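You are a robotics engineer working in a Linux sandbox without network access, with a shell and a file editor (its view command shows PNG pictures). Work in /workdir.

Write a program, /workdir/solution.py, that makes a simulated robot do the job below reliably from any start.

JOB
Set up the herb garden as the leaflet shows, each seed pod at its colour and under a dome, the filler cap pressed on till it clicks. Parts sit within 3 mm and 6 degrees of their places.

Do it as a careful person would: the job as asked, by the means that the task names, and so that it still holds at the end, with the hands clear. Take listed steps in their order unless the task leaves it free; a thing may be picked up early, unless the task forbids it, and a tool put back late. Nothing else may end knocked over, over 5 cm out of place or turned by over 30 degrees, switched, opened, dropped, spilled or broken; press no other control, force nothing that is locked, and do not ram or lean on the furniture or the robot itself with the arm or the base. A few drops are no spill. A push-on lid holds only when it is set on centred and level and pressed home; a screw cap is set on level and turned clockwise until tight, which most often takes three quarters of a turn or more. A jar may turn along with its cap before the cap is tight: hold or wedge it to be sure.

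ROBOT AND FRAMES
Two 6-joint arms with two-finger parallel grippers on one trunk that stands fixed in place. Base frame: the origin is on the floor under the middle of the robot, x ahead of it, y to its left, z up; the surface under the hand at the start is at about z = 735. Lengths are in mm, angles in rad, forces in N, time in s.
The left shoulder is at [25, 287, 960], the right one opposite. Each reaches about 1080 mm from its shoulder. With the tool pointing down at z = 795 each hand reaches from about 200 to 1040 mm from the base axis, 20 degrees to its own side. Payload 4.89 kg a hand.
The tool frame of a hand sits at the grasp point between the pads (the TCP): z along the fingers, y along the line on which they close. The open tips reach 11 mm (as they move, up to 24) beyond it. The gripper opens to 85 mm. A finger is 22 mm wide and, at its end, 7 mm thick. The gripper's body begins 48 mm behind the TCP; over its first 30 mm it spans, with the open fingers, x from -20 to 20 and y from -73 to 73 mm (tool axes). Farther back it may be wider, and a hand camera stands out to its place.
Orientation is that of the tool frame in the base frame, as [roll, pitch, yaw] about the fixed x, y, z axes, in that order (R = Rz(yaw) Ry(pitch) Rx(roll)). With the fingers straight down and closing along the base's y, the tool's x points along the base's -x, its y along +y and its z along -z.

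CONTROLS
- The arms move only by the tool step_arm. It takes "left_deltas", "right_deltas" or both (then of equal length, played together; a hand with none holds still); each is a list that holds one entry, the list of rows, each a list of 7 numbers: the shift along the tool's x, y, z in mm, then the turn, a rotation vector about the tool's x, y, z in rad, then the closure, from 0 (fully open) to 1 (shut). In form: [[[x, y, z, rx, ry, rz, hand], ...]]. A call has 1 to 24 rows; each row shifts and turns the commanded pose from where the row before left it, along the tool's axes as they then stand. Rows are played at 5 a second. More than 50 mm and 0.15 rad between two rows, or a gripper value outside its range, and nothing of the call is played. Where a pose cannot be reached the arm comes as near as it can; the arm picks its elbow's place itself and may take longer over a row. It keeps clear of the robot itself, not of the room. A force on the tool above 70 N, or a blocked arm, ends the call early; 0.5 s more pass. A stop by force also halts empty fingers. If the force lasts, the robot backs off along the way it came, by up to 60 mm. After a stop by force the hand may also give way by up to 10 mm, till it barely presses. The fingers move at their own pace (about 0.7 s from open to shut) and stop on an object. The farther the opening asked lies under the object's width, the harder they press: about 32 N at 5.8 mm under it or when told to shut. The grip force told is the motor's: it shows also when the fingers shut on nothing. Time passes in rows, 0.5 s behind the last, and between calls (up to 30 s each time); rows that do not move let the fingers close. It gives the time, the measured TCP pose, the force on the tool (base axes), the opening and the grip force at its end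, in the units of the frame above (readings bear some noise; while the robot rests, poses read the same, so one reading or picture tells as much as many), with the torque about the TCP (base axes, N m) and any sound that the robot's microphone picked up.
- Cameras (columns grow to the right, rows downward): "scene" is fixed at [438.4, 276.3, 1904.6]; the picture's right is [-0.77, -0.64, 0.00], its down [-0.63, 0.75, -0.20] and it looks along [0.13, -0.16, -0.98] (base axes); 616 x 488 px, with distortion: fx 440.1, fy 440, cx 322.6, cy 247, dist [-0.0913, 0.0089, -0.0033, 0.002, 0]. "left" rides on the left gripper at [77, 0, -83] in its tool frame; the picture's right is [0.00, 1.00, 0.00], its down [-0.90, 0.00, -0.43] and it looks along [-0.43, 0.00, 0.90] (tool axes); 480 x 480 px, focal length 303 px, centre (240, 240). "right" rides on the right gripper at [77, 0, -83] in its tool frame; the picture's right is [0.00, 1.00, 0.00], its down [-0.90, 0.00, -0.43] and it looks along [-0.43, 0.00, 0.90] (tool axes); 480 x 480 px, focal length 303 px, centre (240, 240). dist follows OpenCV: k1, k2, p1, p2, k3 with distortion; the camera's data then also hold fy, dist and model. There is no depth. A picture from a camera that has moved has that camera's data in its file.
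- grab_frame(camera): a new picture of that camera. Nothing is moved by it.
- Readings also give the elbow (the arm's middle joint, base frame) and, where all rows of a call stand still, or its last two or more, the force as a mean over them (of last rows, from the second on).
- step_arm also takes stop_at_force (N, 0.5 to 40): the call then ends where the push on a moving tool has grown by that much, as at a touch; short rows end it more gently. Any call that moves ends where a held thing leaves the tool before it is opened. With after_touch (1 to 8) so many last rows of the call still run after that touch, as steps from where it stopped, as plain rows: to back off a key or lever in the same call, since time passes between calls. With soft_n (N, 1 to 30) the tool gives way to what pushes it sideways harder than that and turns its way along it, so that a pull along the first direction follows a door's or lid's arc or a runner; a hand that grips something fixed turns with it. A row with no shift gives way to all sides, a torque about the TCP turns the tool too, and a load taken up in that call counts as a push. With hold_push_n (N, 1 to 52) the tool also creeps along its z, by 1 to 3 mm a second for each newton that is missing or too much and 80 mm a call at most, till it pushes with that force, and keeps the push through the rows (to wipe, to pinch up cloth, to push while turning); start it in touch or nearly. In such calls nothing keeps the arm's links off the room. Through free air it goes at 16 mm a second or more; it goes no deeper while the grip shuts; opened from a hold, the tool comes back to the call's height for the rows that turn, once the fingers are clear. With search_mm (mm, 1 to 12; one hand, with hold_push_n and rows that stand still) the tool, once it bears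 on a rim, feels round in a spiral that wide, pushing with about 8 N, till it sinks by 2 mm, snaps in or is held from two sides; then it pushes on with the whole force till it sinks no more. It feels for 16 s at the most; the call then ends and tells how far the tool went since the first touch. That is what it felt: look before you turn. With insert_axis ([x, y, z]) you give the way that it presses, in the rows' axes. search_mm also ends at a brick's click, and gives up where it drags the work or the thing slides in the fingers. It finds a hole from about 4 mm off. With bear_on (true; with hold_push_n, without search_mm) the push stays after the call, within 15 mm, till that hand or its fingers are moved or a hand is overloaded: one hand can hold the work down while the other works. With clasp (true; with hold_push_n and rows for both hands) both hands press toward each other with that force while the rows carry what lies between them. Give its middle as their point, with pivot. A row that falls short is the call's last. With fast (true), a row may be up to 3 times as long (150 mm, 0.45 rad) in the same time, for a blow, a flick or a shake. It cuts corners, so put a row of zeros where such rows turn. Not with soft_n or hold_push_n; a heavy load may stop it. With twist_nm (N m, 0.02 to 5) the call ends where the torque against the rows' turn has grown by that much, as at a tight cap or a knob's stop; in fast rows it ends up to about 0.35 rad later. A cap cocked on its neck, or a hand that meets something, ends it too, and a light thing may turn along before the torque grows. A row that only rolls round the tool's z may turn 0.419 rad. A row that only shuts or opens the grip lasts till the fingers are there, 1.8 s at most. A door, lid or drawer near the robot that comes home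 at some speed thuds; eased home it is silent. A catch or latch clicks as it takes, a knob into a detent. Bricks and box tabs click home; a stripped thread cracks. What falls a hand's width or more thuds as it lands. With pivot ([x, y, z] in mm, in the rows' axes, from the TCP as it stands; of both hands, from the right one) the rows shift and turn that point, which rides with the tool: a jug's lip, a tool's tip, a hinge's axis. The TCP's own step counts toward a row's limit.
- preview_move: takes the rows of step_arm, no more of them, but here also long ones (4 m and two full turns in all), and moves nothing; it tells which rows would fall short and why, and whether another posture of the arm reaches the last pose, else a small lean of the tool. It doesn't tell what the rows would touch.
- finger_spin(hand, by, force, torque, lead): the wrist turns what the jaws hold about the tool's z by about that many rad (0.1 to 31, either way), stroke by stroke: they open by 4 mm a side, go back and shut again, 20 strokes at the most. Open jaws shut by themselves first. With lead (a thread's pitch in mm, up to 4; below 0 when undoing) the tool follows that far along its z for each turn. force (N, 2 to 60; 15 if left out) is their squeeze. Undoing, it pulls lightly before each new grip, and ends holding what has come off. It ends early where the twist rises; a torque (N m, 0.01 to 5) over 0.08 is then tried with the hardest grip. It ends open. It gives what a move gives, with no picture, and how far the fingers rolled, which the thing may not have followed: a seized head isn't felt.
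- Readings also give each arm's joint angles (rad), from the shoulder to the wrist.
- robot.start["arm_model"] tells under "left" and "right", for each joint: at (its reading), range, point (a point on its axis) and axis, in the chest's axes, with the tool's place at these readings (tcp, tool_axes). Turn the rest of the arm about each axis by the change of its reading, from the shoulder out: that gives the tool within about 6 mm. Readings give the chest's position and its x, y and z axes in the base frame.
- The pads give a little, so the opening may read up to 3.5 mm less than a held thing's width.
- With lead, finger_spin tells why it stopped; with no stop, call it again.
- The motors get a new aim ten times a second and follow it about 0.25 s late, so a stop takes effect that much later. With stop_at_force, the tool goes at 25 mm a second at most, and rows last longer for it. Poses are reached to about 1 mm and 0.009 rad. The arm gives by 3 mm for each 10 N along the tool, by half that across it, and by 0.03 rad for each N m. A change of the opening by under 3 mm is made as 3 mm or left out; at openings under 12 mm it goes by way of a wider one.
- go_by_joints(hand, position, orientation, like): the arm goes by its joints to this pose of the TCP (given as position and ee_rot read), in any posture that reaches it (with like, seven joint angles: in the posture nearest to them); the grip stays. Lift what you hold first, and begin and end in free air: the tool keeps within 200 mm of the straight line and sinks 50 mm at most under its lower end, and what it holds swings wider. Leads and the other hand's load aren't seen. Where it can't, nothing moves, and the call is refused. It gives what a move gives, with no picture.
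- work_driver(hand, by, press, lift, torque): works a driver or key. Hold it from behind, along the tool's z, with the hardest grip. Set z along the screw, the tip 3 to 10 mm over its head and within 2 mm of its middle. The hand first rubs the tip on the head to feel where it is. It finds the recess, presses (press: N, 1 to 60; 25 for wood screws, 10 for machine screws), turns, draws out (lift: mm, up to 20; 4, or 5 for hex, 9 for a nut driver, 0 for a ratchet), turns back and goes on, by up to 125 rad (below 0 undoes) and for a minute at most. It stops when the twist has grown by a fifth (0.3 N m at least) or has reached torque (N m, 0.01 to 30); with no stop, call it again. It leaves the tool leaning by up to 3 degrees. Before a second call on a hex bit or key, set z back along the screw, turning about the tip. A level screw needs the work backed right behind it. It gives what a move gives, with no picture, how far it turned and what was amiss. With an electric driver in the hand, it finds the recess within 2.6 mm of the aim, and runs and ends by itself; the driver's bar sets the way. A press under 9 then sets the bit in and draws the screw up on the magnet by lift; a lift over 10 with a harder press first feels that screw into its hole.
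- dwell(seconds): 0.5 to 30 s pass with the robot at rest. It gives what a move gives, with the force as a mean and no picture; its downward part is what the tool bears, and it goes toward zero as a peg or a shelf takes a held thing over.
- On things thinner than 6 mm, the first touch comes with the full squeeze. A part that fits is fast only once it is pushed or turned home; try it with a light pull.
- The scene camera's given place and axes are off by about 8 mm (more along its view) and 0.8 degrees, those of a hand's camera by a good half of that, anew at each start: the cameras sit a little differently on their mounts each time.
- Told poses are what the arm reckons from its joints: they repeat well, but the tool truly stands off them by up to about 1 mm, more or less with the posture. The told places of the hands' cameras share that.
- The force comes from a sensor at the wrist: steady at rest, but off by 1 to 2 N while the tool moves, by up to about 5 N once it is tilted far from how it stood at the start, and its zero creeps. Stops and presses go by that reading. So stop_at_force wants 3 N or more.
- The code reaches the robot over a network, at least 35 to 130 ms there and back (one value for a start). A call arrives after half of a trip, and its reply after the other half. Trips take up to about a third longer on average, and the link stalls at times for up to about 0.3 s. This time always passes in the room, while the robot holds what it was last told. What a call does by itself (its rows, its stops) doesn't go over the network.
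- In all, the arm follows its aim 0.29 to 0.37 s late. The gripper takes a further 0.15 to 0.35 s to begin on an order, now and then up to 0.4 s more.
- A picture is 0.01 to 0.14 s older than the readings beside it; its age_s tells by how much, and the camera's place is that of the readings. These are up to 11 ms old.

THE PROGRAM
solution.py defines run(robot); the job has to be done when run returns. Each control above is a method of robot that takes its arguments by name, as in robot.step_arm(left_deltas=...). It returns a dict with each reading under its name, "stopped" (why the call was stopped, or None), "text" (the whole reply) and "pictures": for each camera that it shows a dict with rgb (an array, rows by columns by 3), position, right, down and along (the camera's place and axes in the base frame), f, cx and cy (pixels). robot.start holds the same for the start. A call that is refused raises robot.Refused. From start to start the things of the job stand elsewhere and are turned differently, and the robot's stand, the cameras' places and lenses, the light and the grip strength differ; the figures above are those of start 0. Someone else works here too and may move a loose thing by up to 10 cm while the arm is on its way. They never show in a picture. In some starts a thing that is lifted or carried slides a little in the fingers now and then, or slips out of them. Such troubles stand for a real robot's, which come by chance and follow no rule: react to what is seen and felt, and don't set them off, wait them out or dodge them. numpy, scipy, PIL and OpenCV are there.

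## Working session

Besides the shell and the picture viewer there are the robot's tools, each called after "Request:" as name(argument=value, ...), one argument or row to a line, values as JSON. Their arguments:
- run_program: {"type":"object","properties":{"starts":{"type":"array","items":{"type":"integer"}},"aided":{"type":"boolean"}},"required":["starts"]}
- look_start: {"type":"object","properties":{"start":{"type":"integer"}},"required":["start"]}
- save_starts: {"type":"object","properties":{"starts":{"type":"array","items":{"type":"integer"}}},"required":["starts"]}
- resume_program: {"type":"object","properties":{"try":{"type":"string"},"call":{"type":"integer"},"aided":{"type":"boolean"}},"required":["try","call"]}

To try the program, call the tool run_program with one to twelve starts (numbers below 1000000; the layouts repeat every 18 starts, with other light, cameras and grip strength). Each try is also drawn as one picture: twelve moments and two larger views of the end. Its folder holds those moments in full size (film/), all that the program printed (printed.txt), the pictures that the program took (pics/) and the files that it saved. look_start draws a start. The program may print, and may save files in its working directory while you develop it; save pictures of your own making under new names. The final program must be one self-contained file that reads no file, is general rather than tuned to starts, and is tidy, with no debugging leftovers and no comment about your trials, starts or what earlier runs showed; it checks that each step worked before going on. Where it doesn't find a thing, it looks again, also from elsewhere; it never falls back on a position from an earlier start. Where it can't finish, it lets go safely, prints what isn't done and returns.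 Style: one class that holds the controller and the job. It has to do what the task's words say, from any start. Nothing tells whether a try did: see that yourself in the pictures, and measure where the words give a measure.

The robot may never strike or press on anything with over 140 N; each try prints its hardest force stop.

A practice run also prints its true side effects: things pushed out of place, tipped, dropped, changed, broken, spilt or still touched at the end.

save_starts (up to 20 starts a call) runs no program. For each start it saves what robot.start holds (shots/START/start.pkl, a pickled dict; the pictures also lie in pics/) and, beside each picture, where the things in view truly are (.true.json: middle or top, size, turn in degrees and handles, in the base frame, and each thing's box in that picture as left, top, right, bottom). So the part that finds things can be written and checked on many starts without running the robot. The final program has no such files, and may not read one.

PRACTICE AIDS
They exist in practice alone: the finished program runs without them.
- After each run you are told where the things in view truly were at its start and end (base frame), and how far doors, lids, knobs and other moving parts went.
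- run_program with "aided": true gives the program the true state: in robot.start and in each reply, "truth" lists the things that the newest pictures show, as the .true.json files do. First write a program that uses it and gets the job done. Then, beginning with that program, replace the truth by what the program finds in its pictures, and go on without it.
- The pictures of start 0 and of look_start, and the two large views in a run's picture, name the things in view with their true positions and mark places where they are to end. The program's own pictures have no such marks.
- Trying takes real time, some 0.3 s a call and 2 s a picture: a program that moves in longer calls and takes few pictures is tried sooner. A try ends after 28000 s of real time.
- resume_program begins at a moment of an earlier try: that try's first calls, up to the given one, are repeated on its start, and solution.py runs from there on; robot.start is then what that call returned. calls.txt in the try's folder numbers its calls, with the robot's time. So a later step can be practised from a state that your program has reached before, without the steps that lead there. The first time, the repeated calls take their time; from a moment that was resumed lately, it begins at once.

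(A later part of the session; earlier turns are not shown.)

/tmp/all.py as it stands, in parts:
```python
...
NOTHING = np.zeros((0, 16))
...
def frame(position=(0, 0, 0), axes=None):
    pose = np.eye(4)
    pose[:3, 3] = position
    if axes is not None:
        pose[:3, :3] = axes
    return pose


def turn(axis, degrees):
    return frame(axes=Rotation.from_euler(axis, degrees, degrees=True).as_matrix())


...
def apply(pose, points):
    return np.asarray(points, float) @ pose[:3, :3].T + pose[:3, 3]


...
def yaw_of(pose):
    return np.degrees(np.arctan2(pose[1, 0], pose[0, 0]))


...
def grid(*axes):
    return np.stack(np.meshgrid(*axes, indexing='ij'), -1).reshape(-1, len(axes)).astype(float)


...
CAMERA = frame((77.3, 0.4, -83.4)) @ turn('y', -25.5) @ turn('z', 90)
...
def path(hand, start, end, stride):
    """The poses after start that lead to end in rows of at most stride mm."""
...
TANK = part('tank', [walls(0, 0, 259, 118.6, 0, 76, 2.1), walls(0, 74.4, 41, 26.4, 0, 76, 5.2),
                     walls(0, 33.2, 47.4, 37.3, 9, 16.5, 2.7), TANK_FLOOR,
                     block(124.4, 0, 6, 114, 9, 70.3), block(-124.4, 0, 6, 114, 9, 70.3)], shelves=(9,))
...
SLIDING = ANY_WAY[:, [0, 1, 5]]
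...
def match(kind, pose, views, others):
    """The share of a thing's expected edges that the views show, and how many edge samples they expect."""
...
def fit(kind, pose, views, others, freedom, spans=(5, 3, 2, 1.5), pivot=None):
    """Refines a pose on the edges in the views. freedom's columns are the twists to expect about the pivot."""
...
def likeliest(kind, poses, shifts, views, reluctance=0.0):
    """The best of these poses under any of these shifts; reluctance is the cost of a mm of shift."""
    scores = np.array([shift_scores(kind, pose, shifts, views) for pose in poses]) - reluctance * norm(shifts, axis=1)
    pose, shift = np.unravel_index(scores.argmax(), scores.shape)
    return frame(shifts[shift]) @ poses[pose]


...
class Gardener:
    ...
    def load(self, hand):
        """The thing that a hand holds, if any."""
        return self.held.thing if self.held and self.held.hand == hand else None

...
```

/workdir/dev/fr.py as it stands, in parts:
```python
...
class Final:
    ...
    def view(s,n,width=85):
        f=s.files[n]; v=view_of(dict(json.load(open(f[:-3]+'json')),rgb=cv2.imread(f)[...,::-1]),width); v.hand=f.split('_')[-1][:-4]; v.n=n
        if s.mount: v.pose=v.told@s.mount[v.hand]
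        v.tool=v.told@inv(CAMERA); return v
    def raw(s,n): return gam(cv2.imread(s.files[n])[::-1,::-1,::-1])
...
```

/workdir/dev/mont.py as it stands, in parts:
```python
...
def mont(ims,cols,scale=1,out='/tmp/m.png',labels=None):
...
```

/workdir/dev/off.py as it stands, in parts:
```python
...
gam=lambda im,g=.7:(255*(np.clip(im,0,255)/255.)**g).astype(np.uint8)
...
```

View /tmp/a.png

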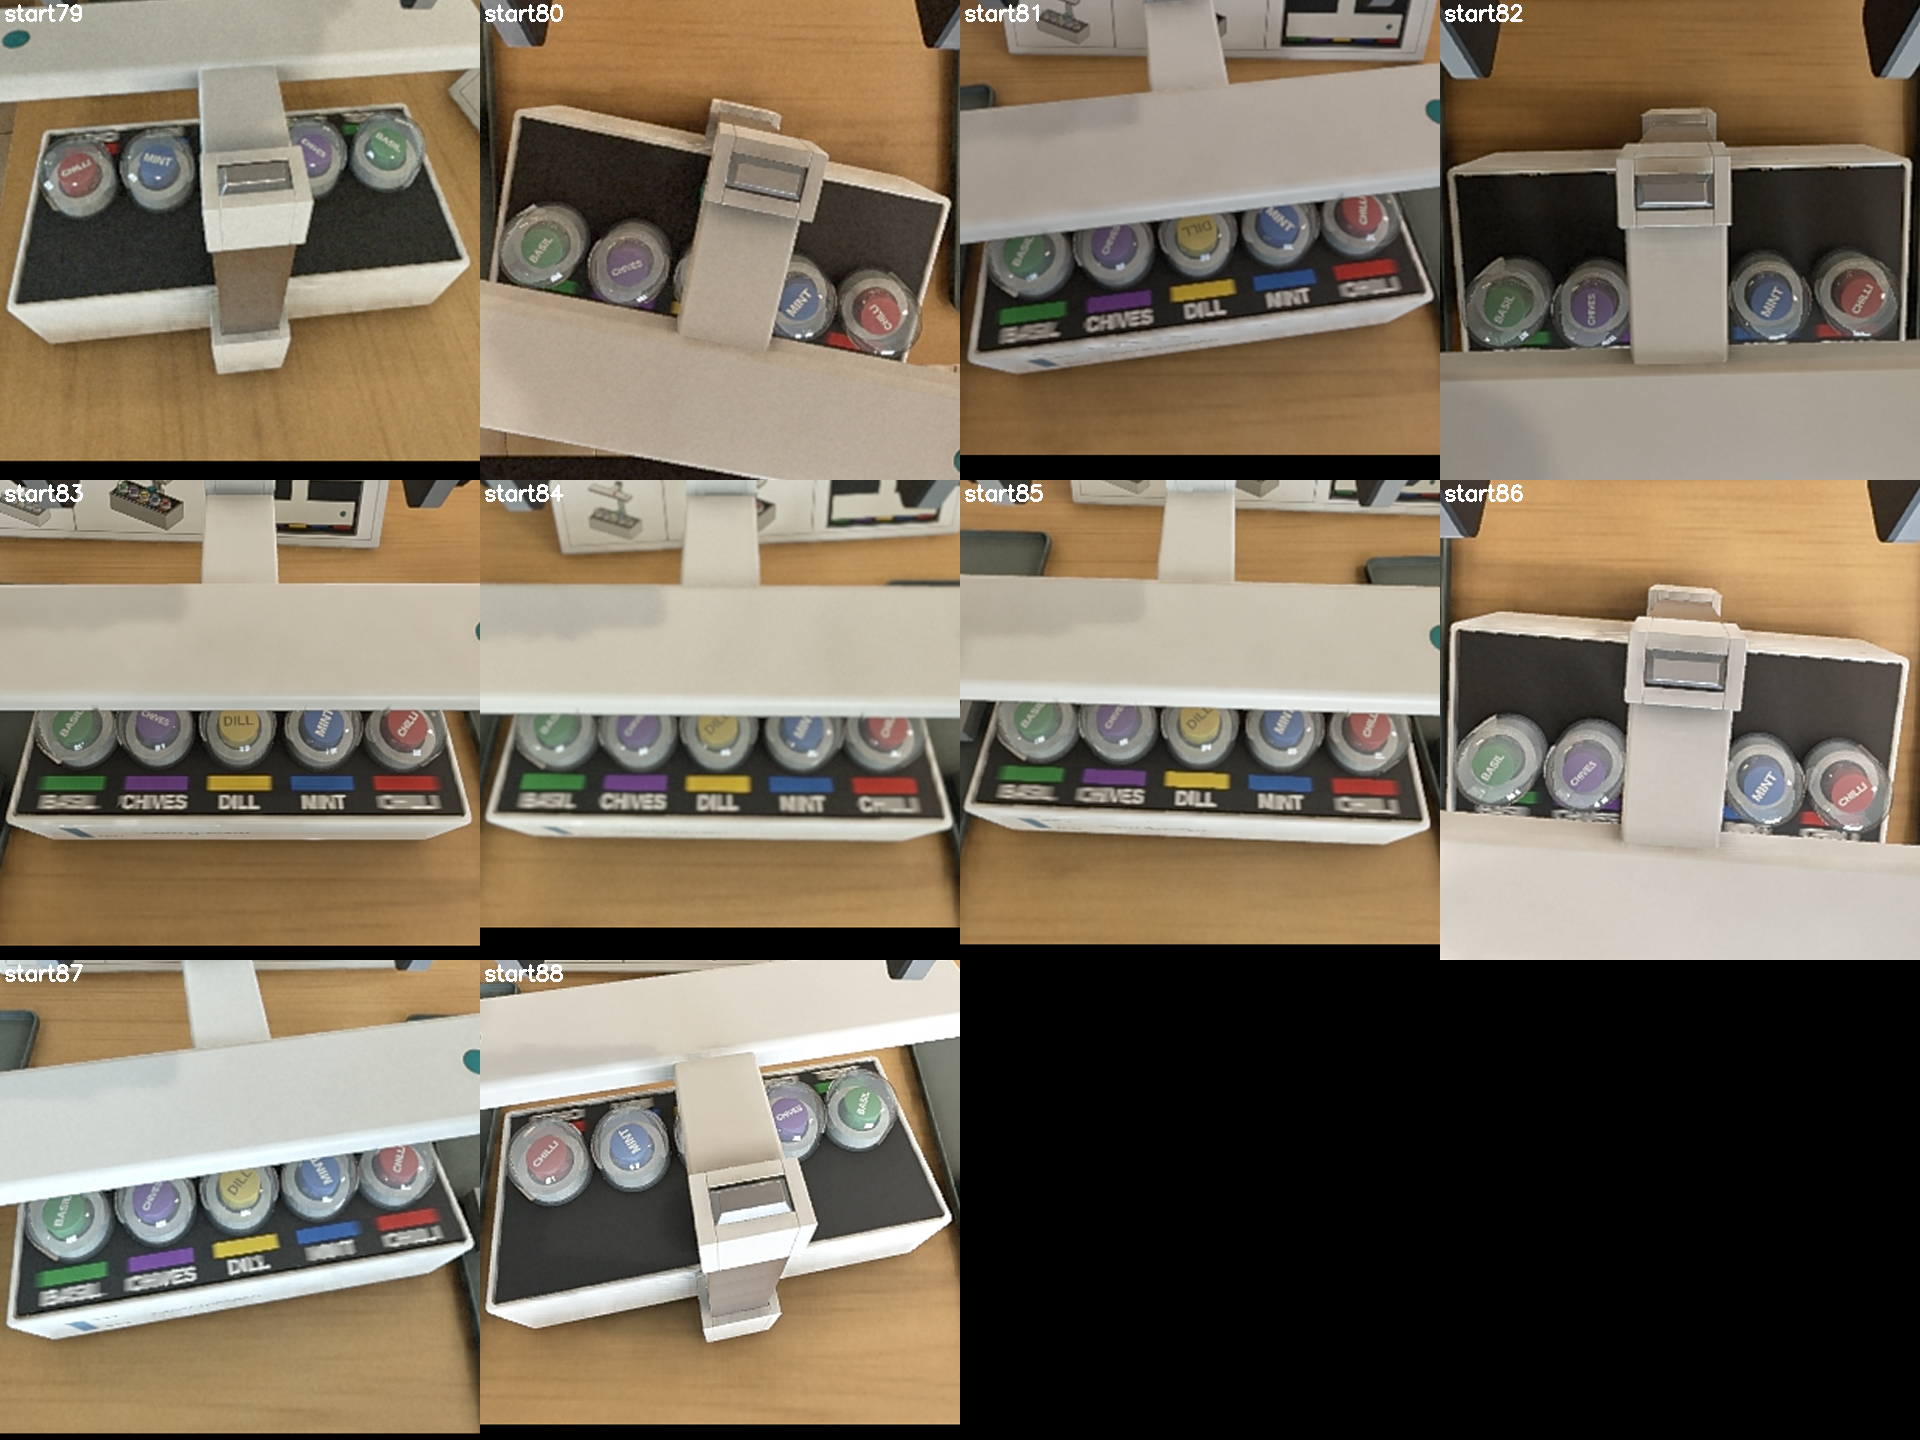

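```bash
cd /workdir/dev; cat > seq.py <<'E'
from fr import *
for d in sorted(glob.glob('/workdir/runs/'+sys.argv[1]+'*')):
    R=Final(os.path.basename(d)); s=''
    for f in R.files[16:]:
        j=json.load(open(f[:-3]+'json')); T=frame(j['position'],np.stack([j['right'],j['down'],j['along']],1))@inv(CAMERA)
        c=f.split('_')[-1][0]; s+=c.upper() if T[2,3]>985 else c
    import itertools; n=16; o=[]
    for k,g in itertools.groupby(s):
        m=len(list(g)); o.append(f'{k}{m}'+(f'@{n}' if k.isupper() and m>3 else '')); n+=m
    print(R.name[4:],*o)
E
timeout 200 python seq.py 046; cat > tk.py <<'E'
from fr import *
R=Final('046_start79'); T=frame((422,5,735))@turn('z',179)@frame(-TANK.middle*(1,1,0)); last=None
for n in list(range(16,len(R.files))):
    j=json.load(open(R.files[n][:-3]+'json')); P=frame(j['position'],np.stack([j['right'],j['down'],j['along']],1))@inv(CAMERA)
    if P[2,3]<985: continue
    v=R.view(n); near=np.linspace(-14,14,29)
    p=fit(TANK,likeliest(TANK,[T@turn('z',y) for y in range(-5,6)],grid(near,near,[0]),[v]),[v],NOTHING,SLIDING); sc,ct=match(TANK,p,[v],NOTHING)
    if ct>150 and sc>.3: print(n,apply(p,TANK.middle)[:2].round(0),round(yaw_of(p)),end=' | ')
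E
timeout 300 python tk.py
```

```text
start79 L3 l4 L3 l6 L3 l5 L3 l22 R3 r23 R3 r21 L3 l2 L1 R1 L1 R1 L1 R1 L1 R3 r2 R1 r1 R4@134
start80 L3 l4 L3 l6 L3 l5 L3 l23 R3 r25 R3 r24 L4@121 l1 L1 R1 L1 R1 L1 R1 L1 R3 r2 R1 r1 R4@140
start81 L3 l5 L3 l5 L3 l6 L3 l25 R3 r27 R3 r25 L3 l3 R1 l1 R1 l1 R1 L1 R3 r2 R1 r1 R4@146
start82 L3 l3 L5@22 l6 L3 l5 L3 l4 L3 l25 R3 r26 R3 r10 R3 r14 L4@135 l1 L1 R1 L1 R3 r2 R5@148
start83 L3 l5 L3 l6 L3 l5 L3 l23 R3 r23 R3 r23 L3 l3 R1 l1 R1 L1 R3 r2 R1 r1 R4@136
start84 L3 l6 L3 l3 L5@31 l5 L3 l5 L3 l26 R3 r24 R3 r24 L3 l3 R1 l1 R1 L1 R3 r2 R5@147
start85 L3 l5 L3 l6 L3 l4 L3 l23 R3 r23 R3 r25 L4@120 l1 L1 R1 L1 R1 L1 R1 L1 R3 r2 R5@137
start86 L3 l3 R8@22 r4 L3 l5 L3 l4 L3 l24 R3 r23 R3 r23 L4@128 l1 L1 R1 L1 R1 L1 R1 L1 R3 r2 R5@145
start87 L3 l4 L3 l3 R5@29 l4 L3 l5 L3 l23 R3 r25 R3 r24 R3 r2 R1 L1 R1 L1 R1 L1 R4@138 r2 R7@144
start88 L3 l3 L5@22 l5 L3 l5 L3 l2 L5@45 l4 L3 l25 R3 r25 R3 r25 L4@138 l1 L1 R1 L1 R1 L1 R3 r2 R1 r1 R4@155
16 [422.   5.] 179 | 17 [422.   5.] 179 | 18 [422.   5.] 179 | 23 [421.   5.] 179 | 24 [422.   4.] 179 | 25 [422.   5.] 179 | 32 [420.   5.] 179 | 33 [422.   5.] 179 | 34 [421.   5.] 179 | 40 [421.   4.] 179 | 41 [422.   4.] 179 | 42 [422.   5.] 179 | 65 [421.   5.] 180 | 66 [421.   6.] 179 | 67 [423.   5.] 179 | 91 [420.   5.] 180 | 92 [421.   5.] 179 | 93 [422.   5.] 179 | 115 [421.   4.] 179 | 116 [422.   5.] 179 | 117 [421.   5.] 179 | 121 [418.   7.] 179 | 123 [418.   7.] 179 | 125 [418.   7.] 179 | 127 [419.  -6.] 176 | 128 [420.  -5.] 176 | 129 [422.  -5.] 176 | 136 [420.  -4.] 176 | 
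```

```bash
cd /workdir/dev; cat > a.py <<'E'
from fr import *
ims=[];L=[]
for s,ns in ((82,(19,20,21,22,27)),(84,(28,29,30,31,36)),(86,(19,20,21,22,30)),(87,(26,27,28,29,34)),(88,(19,20,21,22,27)),(88,(42,43,44,45,50)),(79,(121,123,124,125,126))):
    R=Final(f'046_start{s}')
    for n in ns: ims.append(cv2.resize(R.raw(n),(280,280),interpolation=cv2.INTER_AREA)); L.append(f'{s}:{n}')
mont(ims,5,labels=L)
E
python a.py
```

```text
(no output)
```

View /tmp/m.png

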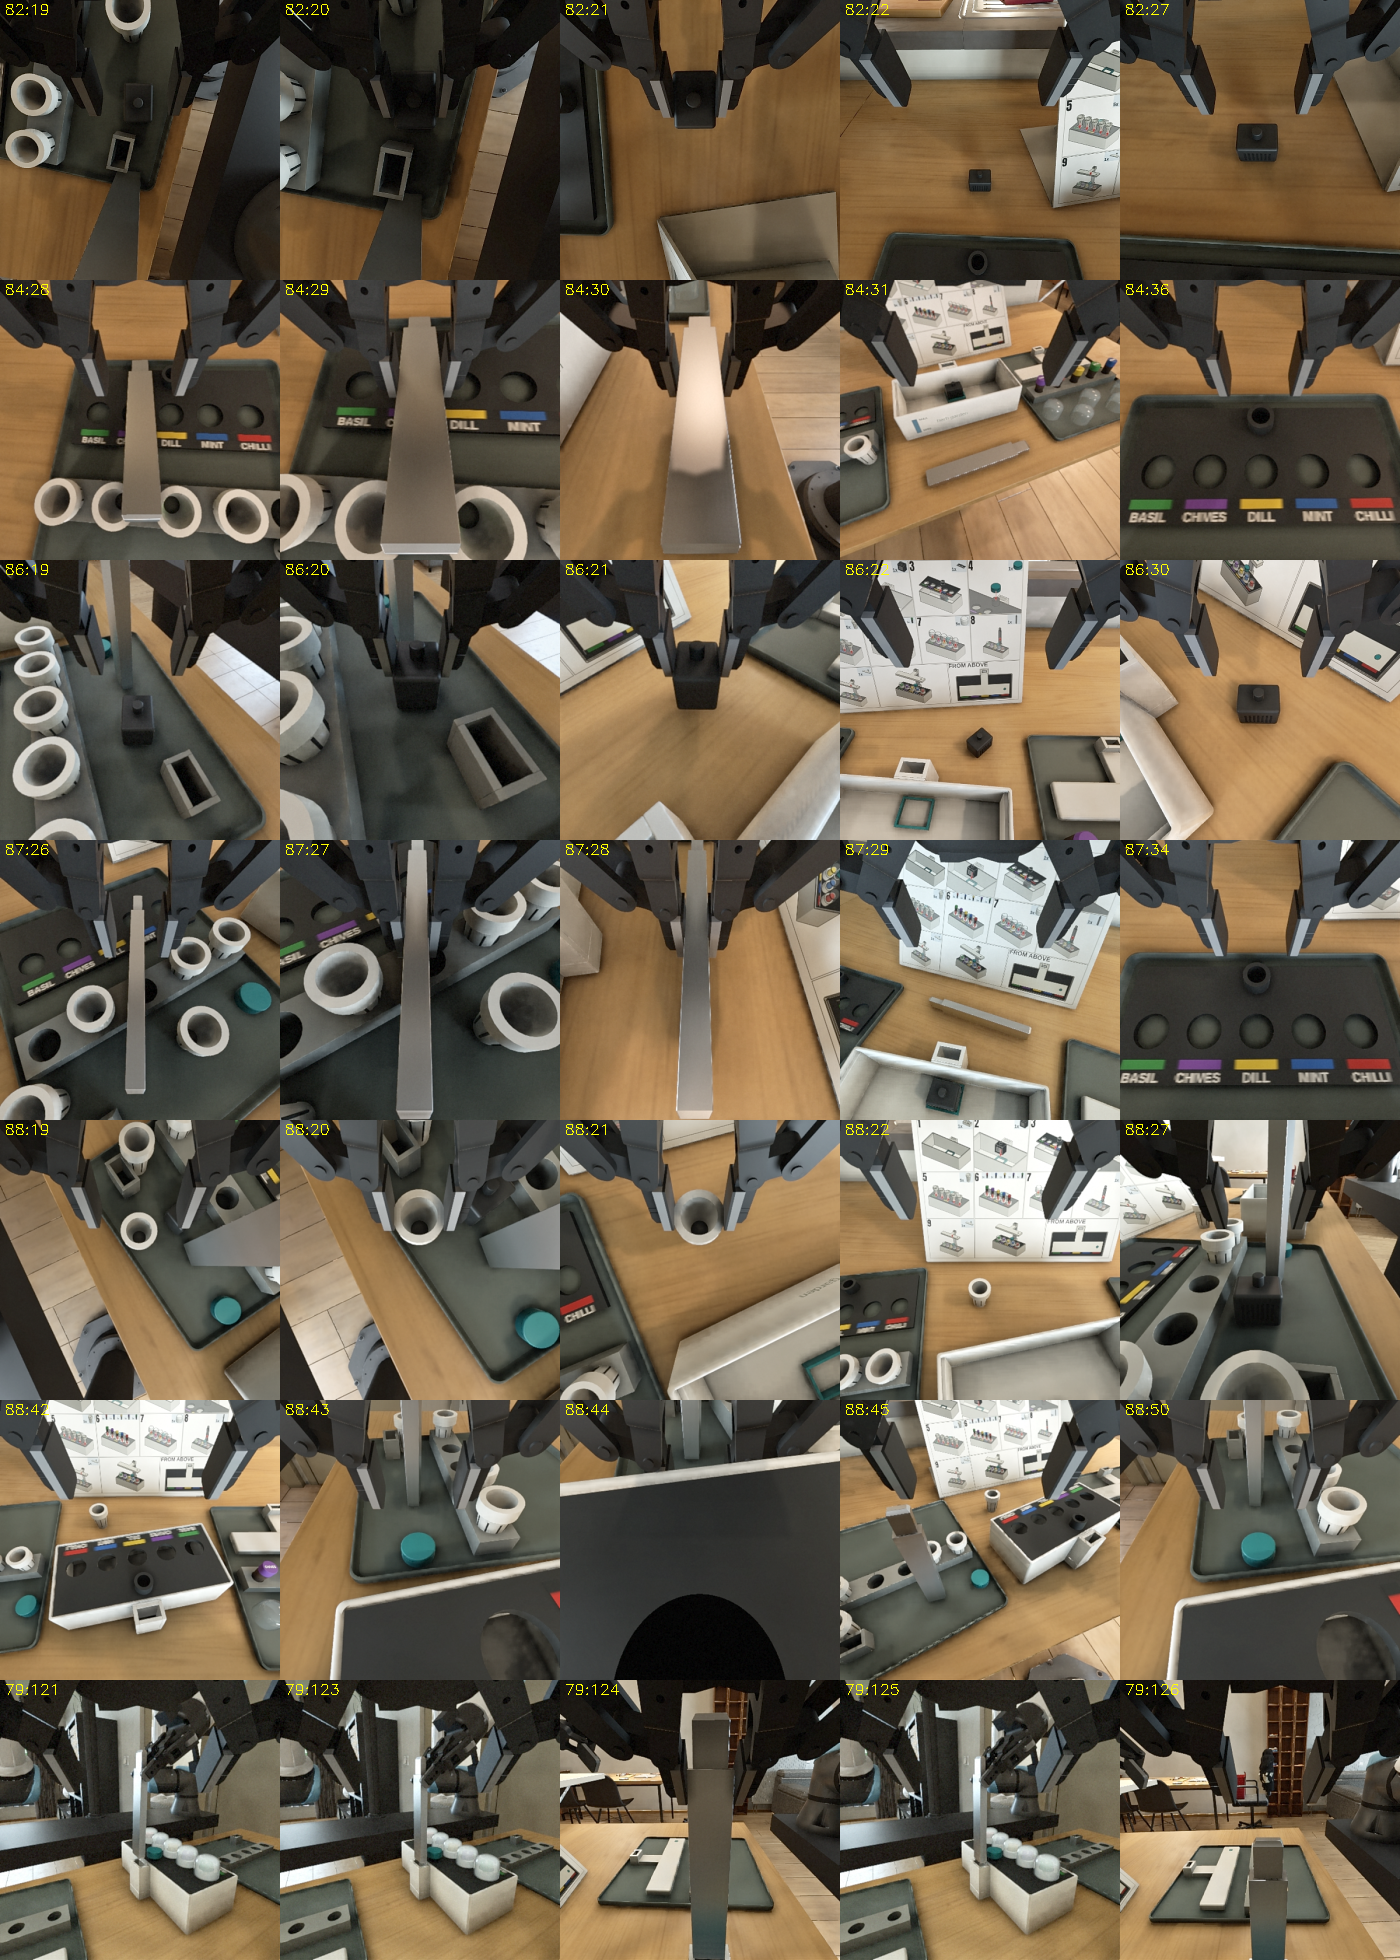

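Request:
run_program(
  starts=[89,90,91,92,93,94,95,96,97,98],
)

```text
start 89: the program ran to its end; ended at 925 s after 437 calls; force stops 0; side effects: none; picture: runs/047_start89/film.png
truly, at the start (base frame, mm): herb garden tank middle [715.0, 25.0, 773.0], turned -88.0 degrees; water pump middle [545.0, 406.0, 761.0], turned 77.0 degrees; planting deck middle [774.0, 366.0, 751.0], turned -90.0 degrees; net pot middle [656.0, 471.0, 765.0], turned -90.0 degrees; basil seed pod middle [633.0, -324.0, 769.0], turned 102.0 degrees; sprouting dome middle [607.0, -166.0, 757.0], turned -90.0 degrees; net pot middle [656.0, 418.0, 765.0], turned -90.0 degrees; chives seed pod middle [669.0, -166.0, 769.0], turned -90.0 degrees; sprouting dome middle [571.0, -219.0, 757.0], turned -90.0 degrees; net pot middle [657.0, 366.0, 765.0], turned -90.0 degrees; dill seed pod middle [669.0, -272.0, 769.0], turned -90.0 degrees; sprouting dome middle [607.0, -272.0, 757.0], turned -90.0 degrees; net pot middle [657.0, 313.0, 765.0], turned -90.0 degrees; mint seed pod middle [758.0, -424.0, 765.0], turned 81.0 degrees; sprouting dome middle [571.0, -325.0, 757.0], turned -90.0 degrees; net pot middle [562.0, 254.0, 765.0], turned -74.0 degrees
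truly, at the end (base frame, mm): herb garden tank middle [715.0, 25.0, 773.0], turned -88.0 degrees; planting deck middle [702.0, 25.0, 817.0], turned -88.0 degrees; net pot middle [688.0, 120.0, 797.0], turned 153.0 degrees; basil seed pod middle [688.0, 120.0, 805.0], turned 163.0 degrees; sprouting dome middle [690.0, 24.0, 829.0], turned -74.0 degrees; net pot middle [690.0, 24.0, 797.0], turned -162.0 degrees; chives seed pod middle [689.0, 72.0, 805.0], turned -27.0 degrees; sprouting dome middle [688.0, 121.0, 829.0], turned -14.0 degrees; net pot middle [688.0, 72.0, 797.0], turned 159.0 degrees; dill seed pod middle [691.0, 23.0, 805.0], turned -43.0 degrees; sprouting dome middle [693.0, -73.0, 829.0], turned -13.0 degrees; net pot middle [691.0, -23.0, 797.0], turned -145.0 degrees; mint seed pod middle [691.0, -24.0, 805.0], turned 158.0 degrees; sprouting dome middle [689.0, 73.0, 829.0], turned -14.0 degrees; net pot middle [693.0, -72.0, 797.0], turned -127.0 degrees; chilli seed pod middle [694.0, -72.0, 805.0], turned -29.0 degrees
The herb garden is set up.

start 90: the program ran to its end; ended at 994 s after 456 calls; force stops 0; side effects: none; picture: runs/047_start90/film.png
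truly, at the start (base frame, mm): herb garden tank middle [660.0, 19.0, 773.0], turned -10.0 degrees; water pump middle [623.0, 420.0, 761.0], turned 112.0 degrees; planting deck middle [787.0, 361.0, 751.0], turned -84.0 degrees; net pot middle [660.0, 455.0, 765.0], turned -84.0 degrees; basil seed pod middle [663.0, -324.0, 769.0], turned -92.0 degrees; sprouting dome middle [608.0, -163.0, 757.0], turned -92.0 degrees; net pot middle [665.0, 402.0, 765.0], turned -84.0 degrees; chives seed pod middle [670.0, -166.0, 769.0], turned -92.0 degrees; sprouting dome middle [570.0, -214.0, 757.0], turned -92.0 degrees; net pot middle [671.0, 350.0, 765.0], turned -84.0 degrees; dill seed pod middle [665.0, -271.0, 769.0], turned -92.0 degrees; sprouting dome middle [603.0, -269.0, 757.0], turned -92.0 degrees; net pot middle [676.0, 297.0, 765.0], turned -84.0 degrees; mint seed pod middle [661.0, -377.0, 769.0], turned -92.0 degrees; sprouting dome middle [565.0, -320.0, 757.0], turned -92.0 degrees; net pot middle [681.0, 245.0, 765.0], turned -84.0 degrees
truly, at the end (base frame, mm): herb garden tank middle [659.0, 19.0, 773.0], turned -9.0 degrees; planting deck middle [656.0, 5.0, 817.0], turned -9.0 degrees; net pot middle [750.0, -23.0, 797.0], turned -110.0 degrees; basil seed pod middle [561.0, 8.0, 805.0], turned -72.0 degrees; sprouting dome middle [655.0, -7.0, 829.0], turned -73.0 degrees; net pot middle [655.0, -7.0, 797.0], turned 147.0 degrees; chives seed pod middle [607.0, 1.0, 805.0], turned -71.0 degrees; sprouting dome middle [702.0, -16.0, 829.0], turned -70.0 degrees; net pot middle [702.0, -15.0, 797.0], turned -48.0 degrees; sprouting dome middle [561.0, 8.0, 829.0], turned -84.0 degrees; net pot middle [560.0, 8.0, 797.0], turned -93.0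 degrees; mint seed pod middle [703.0, -15.0, 805.0], turned -72.0 degrees; sprouting dome middle [749.0, -23.0, 829.0], turned -85.0 degrees; net pot middle [607.0, 1.0, 797.0], turned -48.0 degrees; chilli seed pod middle [749.0, -22.0, 805.0], turned -71.0 degrees; sprouting dome middle [607.0, 1.0, 829.0], turned -70.0 degrees
The herb garden is set up.

start 91: the program ran to its end; ended at 902 s after 440 calls; force stops 0; side effects: none; picture: runs/047_start91/film.png
truly, at the start (base frame, mm): herb garden tank middle [699.0, -8.0, 773.0], turned 173.0 degrees; water pump middle [638.0, 356.0, 761.0], turned -4.0 degrees; planting deck middle [849.0, 304.0, 751.0], turned -91.0 degrees; net pot middle [735.0, 412.0, 765.0], turned -91.0 degrees; basil seed pod middle [722.0, -385.0, 769.0], turned -88.0 degrees; sprouting dome middle [654.0, -230.0, 757.0], turned -88.0 degrees; net pot middle [734.0, 360.0, 765.0], turned -91.0 degrees; chives seed pod middle [716.0, -227.0, 769.0], turned -88.0 degrees; sprouting dome middle [620.0, -284.0, 757.0], turned -88.0 degrees; net pot middle [732.0, 307.0, 765.0], turned -91.0 degrees; dill seed pod middle [720.0, -333.0, 769.0], turned -88.0 degrees; sprouting dome middle [658.0, -335.0, 757.0], turned -88.0 degrees; net pot middle [618.0, 410.0, 765.0], turned 89.0 degrees; mint seed pod middle [724.0, -438.0, 769.0], turned -88.0 degrees; sprouting dome middle [624.0, -389.0, 757.0], turned -88.0 degrees; net pot middle [730.0, 201.0, 765.0], turned -91.0 degrees
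truly, at the end (base frame, mm): herb garden tank middle [699.0, -8.0, 773.0], turned 173.0 degrees; planting deck middle [701.0, 5.0, 817.0], turned 173.0 degrees; net pot middle [655.0, 23.0, 797.0], turned -114.0 degrees; basil seed pod middle [799.0, 4.0, 805.0], turned -49.0 degrees; sprouting dome middle [798.0, 5.0, 829.0], turned -95.0 degrees; net pot middle [702.0, 17.0, 797.0], turned 147.0 degrees; chives seed pod middle [752.0, 11.0, 805.0], turned -65.0 degrees; sprouting dome middle [609.0, 29.0, 829.0], turned -81.0 degrees; net pot middle [750.0, 11.0, 797.0], turned -125.0 degrees; dill seed pod middle [703.0, 17.0, 805.0], turned -49.0 degrees; sprouting dome middle [655.0, 23.0, 829.0], turned -80.0 degrees; net pot middle [608.0, 30.0, 797.0], turned 65.0 degrees; mint seed pod middle [656.0, 23.0, 805.0], turned -67.0 degrees; sprouting dome middle [702.0, 17.0, 829.0], turned -51.0 degrees; net pot middle [798.0, 5.0, 797.0], turned -99.0 degrees; chilli seed pod middle [609.0, 30.0, 805.0], turned -65.0 degrees
The herb garden is set up.

start 92: the program ran to its end; ended at 923 s after 437 calls; force stops 0; side effects: none; picture: runs/047_start92/film.png
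truly, at the start (base frame, mm): herb garden tank middle [781.0, 80.0, 773.0], turned -89.0 degrees; water pump middle [644.0, 387.0, 761.0], turned -16.0 degrees; planting deck middle [833.0, 377.0, 751.0], turned -91.0 degrees; net pot middle [718.0, 485.0, 765.0], turned -91.0 degrees; basil seed pod middle [709.0, -288.0, 769.0], turned -93.0 degrees; sprouting dome middle [654.0, -127.0, 757.0], turned -93.0 degrees; net pot middle [717.0, 432.0, 765.0], turned -91.0 degrees; chives seed pod middle [716.0, -130.0, 769.0], turned -93.0 degrees; sprouting dome middle [616.0, -178.0, 757.0], turned -93.0 degrees; net pot middle [716.0, 379.0, 765.0], turned -91.0 degrees; dill seed pod middle [712.0, -235.0, 769.0], turned -93.0 degrees; sprouting dome middle [650.0, -232.0, 757.0], turned -93.0 degrees; net pot middle [715.0, 327.0, 765.0], turned -91.0 degrees; mint seed pod middle [707.0, -341.0, 769.0], turned -93.0 degrees; sprouting dome middle [611.0, -283.0, 757.0], turned -93.0 degrees; net pot middle [713.0, 274.0, 765.0], turned -91.0 degrees
truly, at the end (base frame, mm): herb garden tank middle [781.0, 80.0, 773.0], turned -89.0 degrees; planting deck middle [768.0, 79.0, 817.0], turned -89.0 degrees; net pot middle [758.0, -17.0, 797.0], turned -12.0 degrees; basil seed pod middle [756.0, 175.0, 805.0], turned -31.0 degrees; sprouting dome middle [758.0, 31.0, 829.0], turned -31.0 degrees; net pot middle [758.0, 30.0, 797.0], turned 72.0 degrees; chives seed pod middle [755.0, 128.0, 805.0], turned -31.0 degrees; sprouting dome middle [757.0, -17.0, 829.0], turned -34.0 degrees; net pot middle [756.0, 78.0, 797.0], turned 180.0 degrees; dill seed pod middle [756.0, 79.0, 805.0], turned -48.0 degrees; sprouting dome middle [756.0, 79.0, 829.0], turned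 -138.0 degrees; net pot middle [756.0, 127.0, 797.0], turned 151.0 degrees; mint seed pod middle [757.0, 31.0, 805.0], turned -32.0 degrees; sprouting dome middle [756.0, 128.0, 829.0], turned -2.0 degrees; net pot middle [756.0, 174.0, 797.0], turned -168.0 degrees; chilli seed pod middle [758.0, -16.0, 805.0], turned -31.0 degrees
The herb garden is set up.

start 93: the program ran to its end; ended at 409 s after 130 calls; force stops 0; side effects: none; picture: runs/047_start93/film.png
truly, at the start (base frame, mm): herb garden tank middle [433.0, -10.0, 773.0], turned -82.0 degrees; water pump middle [297.0, 339.0, 761.0], turned -70.0 degrees; planting deck middle [527.0, 306.0, 751.0], turned -92.0 degrees; net pot middle [360.0, 439.0, 759.0], turned -126.0 degrees; basil seed pod middle [396.0, -366.0, 769.0], turned -150.0 degrees; sprouting dome middle [372.0, -206.0, 757.0], turned -92.0 degrees; net pot middle [412.0, 363.0, 765.0], turned -92.0 degrees; chives seed pod middle [434.0, -208.0, 769.0], turned -92.0 degrees; sprouting dome middle [334.0, -257.0, 757.0], turned -92.0 degrees; net pot middle [410.0, 311.0, 765.0], turned -92.0 degrees; dill seed pod middle [430.0, -314.0, 769.0], turned -92.0 degrees; sprouting dome middle [368.0, -311.0, 757.0], turned -92.0 degrees; net pot middle [408.0, 258.0, 765.0], turned -92.0 degrees; mint seed pod middle [426.0, -419.0, 769.0], turned -92.0 degrees; sprouting dome middle [330.0, -363.0, 757.0], turned -92.0 degrees; net pot middle [405.0, 205.0, 765.0], turned -92.0 degrees
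truly, at the end (base frame, mm): herb garden tank middle [433.0, -10.0, 773.0], turned -82.0 degrees; water pump middle [298.0, 376.0, 763.0], turned -165.0 degrees; planting deck middle [527.0, 306.0, 751.0], turned -92.0 degrees; net pot middle [361.0, 439.0, 759.0], turned -126.0 degrees; basil seed pod middle [396.0, -366.0, 769.0], turned -150.0 degrees; sprouting dome middle [372.0, -206.0, 757.0], turned -92.0 degrees; net pot middle [412.0, 364.0, 765.0], turned -93.0 degrees; chives seed pod middle [434.0, -208.0, 769.0], turned -92.0 degrees; sprouting dome middle [334.0, -257.0, 757.0], turned -92.0 degrees; net pot middle [410.0, 311.0, 765.0], turned -92.0 degrees; dill seed pod middle [430.0, -314.0, 769.0], turned -92.0 degrees; sprouting dome middle [368.0, -311.0, 757.0], turned -92.0 degrees; net pot middle [408.0, 258.0, 765.0], turned -92.0 degrees; mint seed pod middle [426.0, -419.0, 769.0], turned -92.0 degrees; sprouting dome middle [330.0, -363.0, 757.0], turned -92.0 degrees; net pot middle [405.0, 205.0, 765.0], turned -93.0 degrees
Stopped: the fingers did not get hold of the pump. Not done: pump, deck, filler cap, net pot, net pot, net pot, net pot, net pot, seed pod, seed pod, seed pod, seed pod, seed pod, dome, dome, dome, dome, dome, lamp post, lamp hood

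start 94: the program ran to its end; ended at 1159 s after 524 calls; force stops 0; side effects: none; picture: runs/047_start94/film.png
truly, at the start (base frame, mm): herb garden tank middle [617.0, 36.0, 773.0], turned -90.0 degrees; water pump middle [464.0, 372.0, 761.0], turned 6.0 degrees; planting deck middle [691.0, 366.0, 751.0], turned -88.0 degrees; net pot middle [571.0, 468.0, 765.0], turned -88.0 degrees; basil seed pod middle [571.0, -328.0, 769.0], turned -88.0 degrees; sprouting dome middle [503.0, -172.0, 757.0], turned -88.0 degrees; net pot middle [526.0, 452.0, 755.0], turned -16.0 degrees; chives seed pod middle [595.0, -174.0, 769.0], turned -164.0 degrees; sprouting dome middle [469.0, -226.0, 757.0], turned -88.0 degrees; net pot middle [573.0, 362.0, 765.0], turned -89.0 degrees; dill seed pod middle [569.0, -275.0, 769.0], turned -88.0 degrees; sprouting dome middle [507.0, -278.0, 757.0], turned -88.0 degrees; net pot middle [575.0, 310.0, 765.0], turned -88.0 degrees; mint seed pod middle [573.0, -381.0, 769.0], turned -88.0 degrees; sprouting dome middle [473.0, -332.0, 757.0], turned -88.0 degrees; net pot middle [577.0, 257.0, 765.0], turned -88.0 degrees
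truly, at the end (base frame, mm): herb garden tank middle [617.0, 36.0, 773.0], turned -90.0 degrees; planting deck middle [604.0, 35.0, 817.0], turned -90.0 degrees; net pot middle [592.0, -13.0, 797.0], turned -168.0 degrees; basil seed pod middle [591.0, 131.0, 805.0], turned -27.0 degrees; sprouting dome middle [592.0, -14.0, 829.0], turned -27.0 degrees; net pot middle [593.0, -61.0, 797.0], turned -4.0 degrees; chives seed pod middle [591.0, 83.0, 805.0], turned -119.0 degrees; sprouting dome middle [592.0, 83.0, 829.0], turned -89.0 degrees; net pot middle [591.0, 130.0, 797.0], turned 179.0 degrees; dill seed pod middle [593.0, 36.0, 805.0], turned -42.0 degrees; sprouting dome middle [591.0, 130.0, 829.0], turned -13.0 degrees; net pot middle [592.0, 83.0, 797.0], turned 152.0 degrees; mint seed pod middle [592.0, -13.0, 805.0], turned -27.0 degrees; sprouting dome middle [592.0, -61.0, 829.0], turned 0.0 degrees; net pot middle [592.0, 35.0, 797.0], turned -151.0 degrees; chilli seed pod middle [594.0, -62.0, 805.0], turned -142.0 degrees
The herb garden is set up.

start 95: the program ran to its end; ended at 923 s after 427 calls; force stops 0; side effects: none; picture: runs/047_start95/film.png
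truly, at the start (base frame, mm): herb garden tank middle [810.0, 33.0, 773.0], turned -89.0 degrees; water pump middle [713.0, 393.0, 761.0], turned 169.0 degrees; planting deck middle [895.0, 358.0, 751.0], turned -84.0 degrees; net pot middle [721.0, 466.0, 765.0], turned -20.0 degrees; basil seed pod middle [772.0, -336.0, 769.0], turned -89.0 degrees; sprouting dome middle [706.0, -179.0, 757.0], turned -89.0 degrees; net pot middle [773.0, 398.0, 765.0], turned -84.0 degrees; chives seed pod middle [768.0, -178.0, 769.0], turned -89.0 degrees; sprouting dome middle [671.0, -232.0, 757.0], turned -89.0 degrees; net pot middle [779.0, 345.0, 765.0], turned -84.0 degrees; dill seed pod middle [770.0, -283.0, 769.0], turned -89.0 degrees; sprouting dome middle [708.0, -284.0, 757.0], turned -89.0 degrees; net pot middle [785.0, 293.0, 765.0], turned -84.0 degrees; mint seed pod middle [773.0, -389.0, 769.0], turned -89.0 degrees; sprouting dome middle [674.0, -338.0, 757.0], turned -89.0 degrees; net pot middle [790.0, 240.0, 765.0], turned -84.0 degrees
truly, at the end (base frame, mm): herb garden tank middle [810.0, 33.0, 773.0], turned -89.0 degrees; planting deck middle [797.0, 33.0, 817.0], turned -89.0 degrees; net pot middle [785.0, 128.0, 797.0], turned -109.0 degrees; basil seed pod middle [785.0, 128.0, 805.0], turned -28.0 degrees; sprouting dome middle [785.0, 32.0, 829.0], turned -71.0 degrees; net pot middle [785.0, 33.0, 797.0], turned -159.0 degrees; chives seed pod middle [785.0, 81.0, 805.0], turned -28.0 degrees; sprouting dome middle [785.0, 80.0, 829.0], turned 1.0 degrees; net pot middle [785.0, 81.0, 797.0], turned -99.0 degrees; dill seed pod middle [785.0, 33.0, 805.0], turned -44.0 degrees; sprouting dome middle [786.0, -16.0, 829.0], turned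 -13.0 degrees; net pot middle [786.0, -16.0, 797.0], turned -97.0 degrees; mint seed pod middle [787.0, -16.0, 805.0], turned -28.0 degrees; sprouting dome middle [786.0, -64.0, 829.0], turned -29.0 degrees; net pot middle [786.0, -63.0, 797.0], turned -159.0 degrees; chilli seed pod middle [786.0, -63.0, 805.0], turned -28.0 degrees
The herb garden is set up.

start 96: the program ran to its end; ended at 898 s after 427 calls; force stops 0; side effects: none; picture: runs/047_start96/film.png
truly, at the start (base frame, mm): herb garden tank middle [608.0, 43.0, 773.0], turned -96.0 degrees; water pump middle [457.0, 339.0, 761.0], turned 91.0 degrees; planting deck middle [686.0, 356.0, 751.0], turned -92.0 degrees; net pot middle [572.0, 466.0, 765.0], turned -92.0 degrees; basil seed pod middle [570.0, -318.0, 769.0], turned -90.0 degrees; sprouting dome middle [508.0, -159.0, 757.0], turned -90.0 degrees; net pot middle [571.0, 413.0, 765.0], turned -92.0 degrees; chives seed pod middle [570.0, -159.0, 769.0], turned -90.0 degrees; sprouting dome middle [472.0, -212.0, 757.0], turned -90.0 degrees; net pot middle [480.0, 398.0, 765.0], turned -75.0 degrees; dill seed pod middle [570.0, -265.0, 769.0], turned -90.0 degrees; sprouting dome middle [508.0, -265.0, 757.0], turned -90.0 degrees; net pot middle [567.0, 308.0, 765.0], turned -92.0 degrees; mint seed pod middle [570.0, -371.0, 769.0], turned -90.0 degrees; sprouting dome middle [472.0, -318.0, 757.0], turned -90.0 degrees; net pot middle [565.0, 255.0, 765.0], turned -92.0 degrees
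truly, at the end (base frame, mm): herb garden tank middle [607.0, 44.0, 773.0], turned -96.0 degrees; planting deck middle [594.0, 44.0, 817.0], turned -96.0 degrees; net pot middle [586.0, 94.0, 797.0], turned 146.0 degrees; basil seed pod middle [591.0, 140.0, 805.0], turned -36.0 degrees; sprouting dome middle [577.0, -3.0, 829.0], turned -35.0 degrees; net pot middle [572.0, -51.0, 797.0], turned 172.0 degrees; chives seed pod middle [587.0, 93.0, 805.0], turned -35.0 degrees; sprouting dome middle [573.0, -51.0, 829.0], turned -35.0 degrees; net pot middle [591.0, 140.0, 797.0], turned -83.0 degrees; dill seed pod middle [581.0, 45.0, 805.0], turned -52.0 degrees; sprouting dome middle [582.0, 44.0, 829.0], turned -49.0 degrees; net pot middle [581.0, 45.0, 797.0], turned -159.0 degrees; mint seed pod middle [577.0, -3.0, 805.0], turned -51.0 degrees; sprouting dome middle [587.0, 94.0, 829.0], turned -21.0 degrees; net pot middle [578.0, -3.0, 797.0], turned -158.0 degrees; chilli seed pod middle [573.0, -51.0, 805.0], turned -36.0 degrees
The herb garden is set up.

start 97: the program ran to its end; ended at 915 s after 433 calls; force stops 0; side effects: none; picture: runs/047_start97/film.png
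truly, at the start (base frame, mm): herb garden tank middle [422.0, 5.0, 773.0], turned 179.0 degrees; water pump middle [352.0, 308.0, 761.0], turned -89.0 degrees; planting deck middle [559.0, 310.0, 751.0], turned -89.0 degrees; net pot middle [327.0, 431.0, 765.0], turned 96.0 degrees; basil seed pod middle [420.0, -381.0, 769.0], turned -93.0 degrees; sprouting dome middle [366.0, -220.0, 757.0], turned -93.0 degrees; net pot middle [440.0, 362.0, 765.0], turned -89.0 degrees; chives seed pod middle [428.0, -223.0, 769.0], turned -93.0 degrees; sprouting dome middle [328.0, -270.0, 757.0], turned -93.0 degrees; net pot middle [442.0, 309.0, 765.0], turned -89.0 degrees; dill seed pod middle [423.0, -328.0, 769.0], turned -93.0 degrees; sprouting dome middle [361.0, -325.0, 757.0], turned -93.0 degrees; net pot middle [442.0, 256.0, 765.0], turned -89.0 degrees; mint seed pod middle [417.0, -434.0, 769.0], turned -93.0 degrees; sprouting dome middle [322.0, -376.0, 757.0], turned -93.0 degrees; net pot middle [382.0, 215.0, 765.0], turned 86.0 degrees
truly, at the end (base frame, mm): herb garden tank middle [422.0, 5.0, 773.0], turned 179.0 degrees; planting deck middle [423.0, 18.0, 817.0], turned 179.0 degrees; net pot middle [327.0, 31.0, 797.0], turned 49.0 degrees; basil seed pod middle [520.0, 28.0, 805.0], turned -48.0 degrees; sprouting dome middle [471.0, 29.0, 829.0], turned -93.0 degrees; net pot middle [472.0, 29.0, 797.0], turned -43.0 degrees; chives seed pod middle [471.0, 30.0, 805.0], turned -48.0 degrees; sprouting dome middle [521.0, 29.0, 829.0], turned -96.0 degrees; net pot middle [376.0, 30.0, 797.0], turned -119.0 degrees; dill seed pod middle [424.0, 29.0, 805.0], turned -50.0 degrees; sprouting dome middle [375.0, 30.0, 829.0], turned -78.0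 degrees; net pot middle [424.0, 29.0, 797.0], turned 164.0 degrees; mint seed pod middle [374.0, 31.0, 805.0], turned -18.0 degrees; sprouting dome middle [328.0, 32.0, 829.0], turned -78.0 degrees; net pot middle [520.0, 28.0, 797.0], turned 103.0 degrees; chilli seed pod middle [327.0, 32.0, 805.0], turned 22.0 degrees
The herb garden is set up.

start 98: the program ran to its end; ended at 931 s after 433 calls; force stops 0; side effects: none; picture: runs/047_start98/film.png
truly, at the start (base frame, mm): herb garden tank middle [371.0, 142.0, 773.0], turned -102.0 degrees; water pump middle [318.0, 467.0, 761.0], turned 149.0 degrees; planting deck middle [542.0, 445.0, 751.0], turned -90.0 degrees; net pot middle [425.0, 551.0, 765.0], turned -90.0 degrees; basil seed pod middle [432.0, -221.0, 769.0], turned -87.0 degrees; sprouting dome middle [362.0, -66.0, 757.0], turned -87.0 degrees; net pot middle [425.0, 498.0, 765.0], turned -90.0 degrees; chives seed pod middle [423.0, -63.0, 769.0], turned -87.0 degrees; sprouting dome middle [328.0, -121.0, 757.0], turned -87.0 degrees; net pot middle [425.0, 445.0, 765.0], turned -90.0 degrees; dill seed pod middle [429.0, -168.0, 769.0], turned -87.0 degrees; sprouting dome middle [367.0, -172.0, 757.0], turned -87.0 degrees; net pot middle [332.0, 325.0, 765.0], turned 18.0 degrees; mint seed pod middle [434.0, -274.0, 769.0], turned -87.0 degrees; sprouting dome middle [334.0, -226.0, 757.0], turned -87.0 degrees; net pot middle [425.0, 339.0, 765.0], turned -90.0 degrees
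truly, at the end (base frame, mm): herb garden tank middle [371.0, 142.0, 773.0], turned -102.0 degrees; planting deck middle [358.0, 143.0, 817.0], turned -102.0 degrees; net pot middle [328.0, 51.0, 797.0], turned 88.0 degrees; basil seed pod middle [367.0, 240.0, 805.0], turned -38.0 degrees; sprouting dome middle [356.0, 192.0, 829.0], turned -54.0 degrees; net pot middle [337.0, 98.0, 797.0], turned 138.0 degrees; chives seed pod middle [356.0, 192.0, 805.0], turned -59.0 degrees; sprouting dome middle [348.0, 146.0, 829.0], turned -129.0 degrees; net pot middle [347.0, 146.0, 797.0], turned -176.0 degrees; dill seed pod middle [347.0, 145.0, 805.0], turned -98.0 degrees; sprouting dome middle [366.0, 240.0, 829.0], turned -40.0 degrees; net pot middle [366.0, 240.0, 797.0], turned -9.0 degrees; mint seed pod middle [336.0, 98.0, 805.0], turned -39.0 degrees; sprouting dome middle [327.0, 51.0, 829.0], turned -44.0 degrees; net pot middle [356.0, 192.0, 797.0], turned -178.0 degrees; chilli seed pod middle [328.0, 51.0, 805.0], turned 42.0 degrees
The herb garden is set up.
```

```bash
cd /workdir/dev; cp ../solution.py /tmp/solution_v9_final.py; timeout 200 python seq.py 047; cat > a.py <<'E'
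from fr import *
R=Final('047_start93'); ns=list(range(19,len(R.files)))
mont([cv2.resize(gam(R.raw(n),.8),(300,300),interpolation=cv2.INTER_AREA) for n in ns],6,labels=[str(n) for n in ns])
E
python a.py; sed -n '40,130p' ../runs/047_start93/calls.txt | awk '{printf "%s:%s%s ", $1,$2,substr($4,1,1)}'
```

```text
start89 L3 l4 L3 l4 L3 l5 L3 l10 L5@51 l13 R3 r24 R3 r23 L4@122 l1 L1 R1 L1 R1 L1 R1 L1 R3 r2 R1 r1 R4@141
start90 L3 l5 L3 l4 L3 l5 L3 l21 R3 r25 R3 r23 L3 l3 R1 l1 R4@125 l1 R1 l1 R1 l1 R1 L1 R3 r2 R6@141
start91 R5@16 L3 l4 L3 l5 L3 l5 L3 l21 R3 r24 R3 r24 L4@122 l1 L1 R1 L1 R1 L1 R1 L1 R3 r2 R1 r1 R4@141
start92 L3 l5 L3 l4 L3 l6 L3 l23 R3 r26 R3 r24 L4@122 l1 L1 R1 L1 R1 L1 R1 L1 R3 r2 R6@139
start93 L4@16 l2 R5@22 l2 L5@29 l1 L15@35 l1
start94 L3 l3 L5@22 l2 L5@29 l4 L3 l3 L5@44 l5 L3 l5 L3 l19 R3 r3 R5@90 r4 R3 r26 R3 r24 L3 l3 R1 l1 R1 L1 R3 r2 R1 r1 R4@172
start95 L3 l5 L3 l5 L3 l4 L3 l24 R3 r23 R3 r24 L3 l2 L1 R1 L1 R3 r2 R6@132
start96 L3 l4 L3 l6 L3 l6 L3 l22 R3 r24 R3 r22 L4@118 l1 L1 R1 L1 R1 L1 R1 L1 R3 r2 R1 r1 R4@137
start97 L3 l5 L3 l5 L3 l5 L3 l24 R3 r25 R3 r24 L3 l2 L1 R1 L1 R1 L1 R1 L1 R3 r2 R6@139
start98 L3 l4 L3 l6 L3 l5 L3 l25 R3 r21 R3 r25 L4@120 l1 L1 R1 L1 R1 L1 R1 L1 R3 r2 R6@137
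40:108.0s 41:108.0g 42:111.6s 43:111.6g 44:135.7s 45:135.8g 46:140.4s 47:142.2s 48:142.2g 49:144.5s 50:150.1s 51:150.9s 52:151.0g 53:152.5s 54:154.3s 55:155.7s 56:157.7s 57:159.8s 58:164.2s 59:168.3s 60:168.3g 61:172.1s 62:172.1g 63:176.2s 64:176.2g 65:178.4s 66:178.4g 67:182.7s 68:182.7g 69:192.4s 70:196.7s 71:196.7g 72:200.5s 73:202.6s 74:202.6g 75:204.9s 76:207.0s 77:208.4s 78:210.8s 79:213.7s 80:213.8g 81:217.8s 82:217.8g 83:221.8s 84:221.8g 85:224.0s 86:224.1g 87:228.3s 88:228.3g 89:252.8s 90:252.8g 91:256.8s 92:258.6s 93:260.5s 94:262.5s 95:267.6s 96:267.6g 97:271.7s 98:271.7g 99:275.7s 100:275.8g 101:277.9s 102:278.0g 103:282.4s 104:282.4g 105:313.2s 106:313.3g 107:314.5s 108:314.5g 109:318.1s 110:318.1g 111:320.3s 112:320.4g 113:324.8s 114:324.8g 115:354.6s 116:354.6g 117:359.0s 118:359.1g 119:363.1s 120:363.1g 121:365.3s 122:365.4g 123:369.8s 124:369.8g 125:399.5s 126:399.6g 127:402.4s 128:403.9s 129:405.9s 130:409.1s 
```

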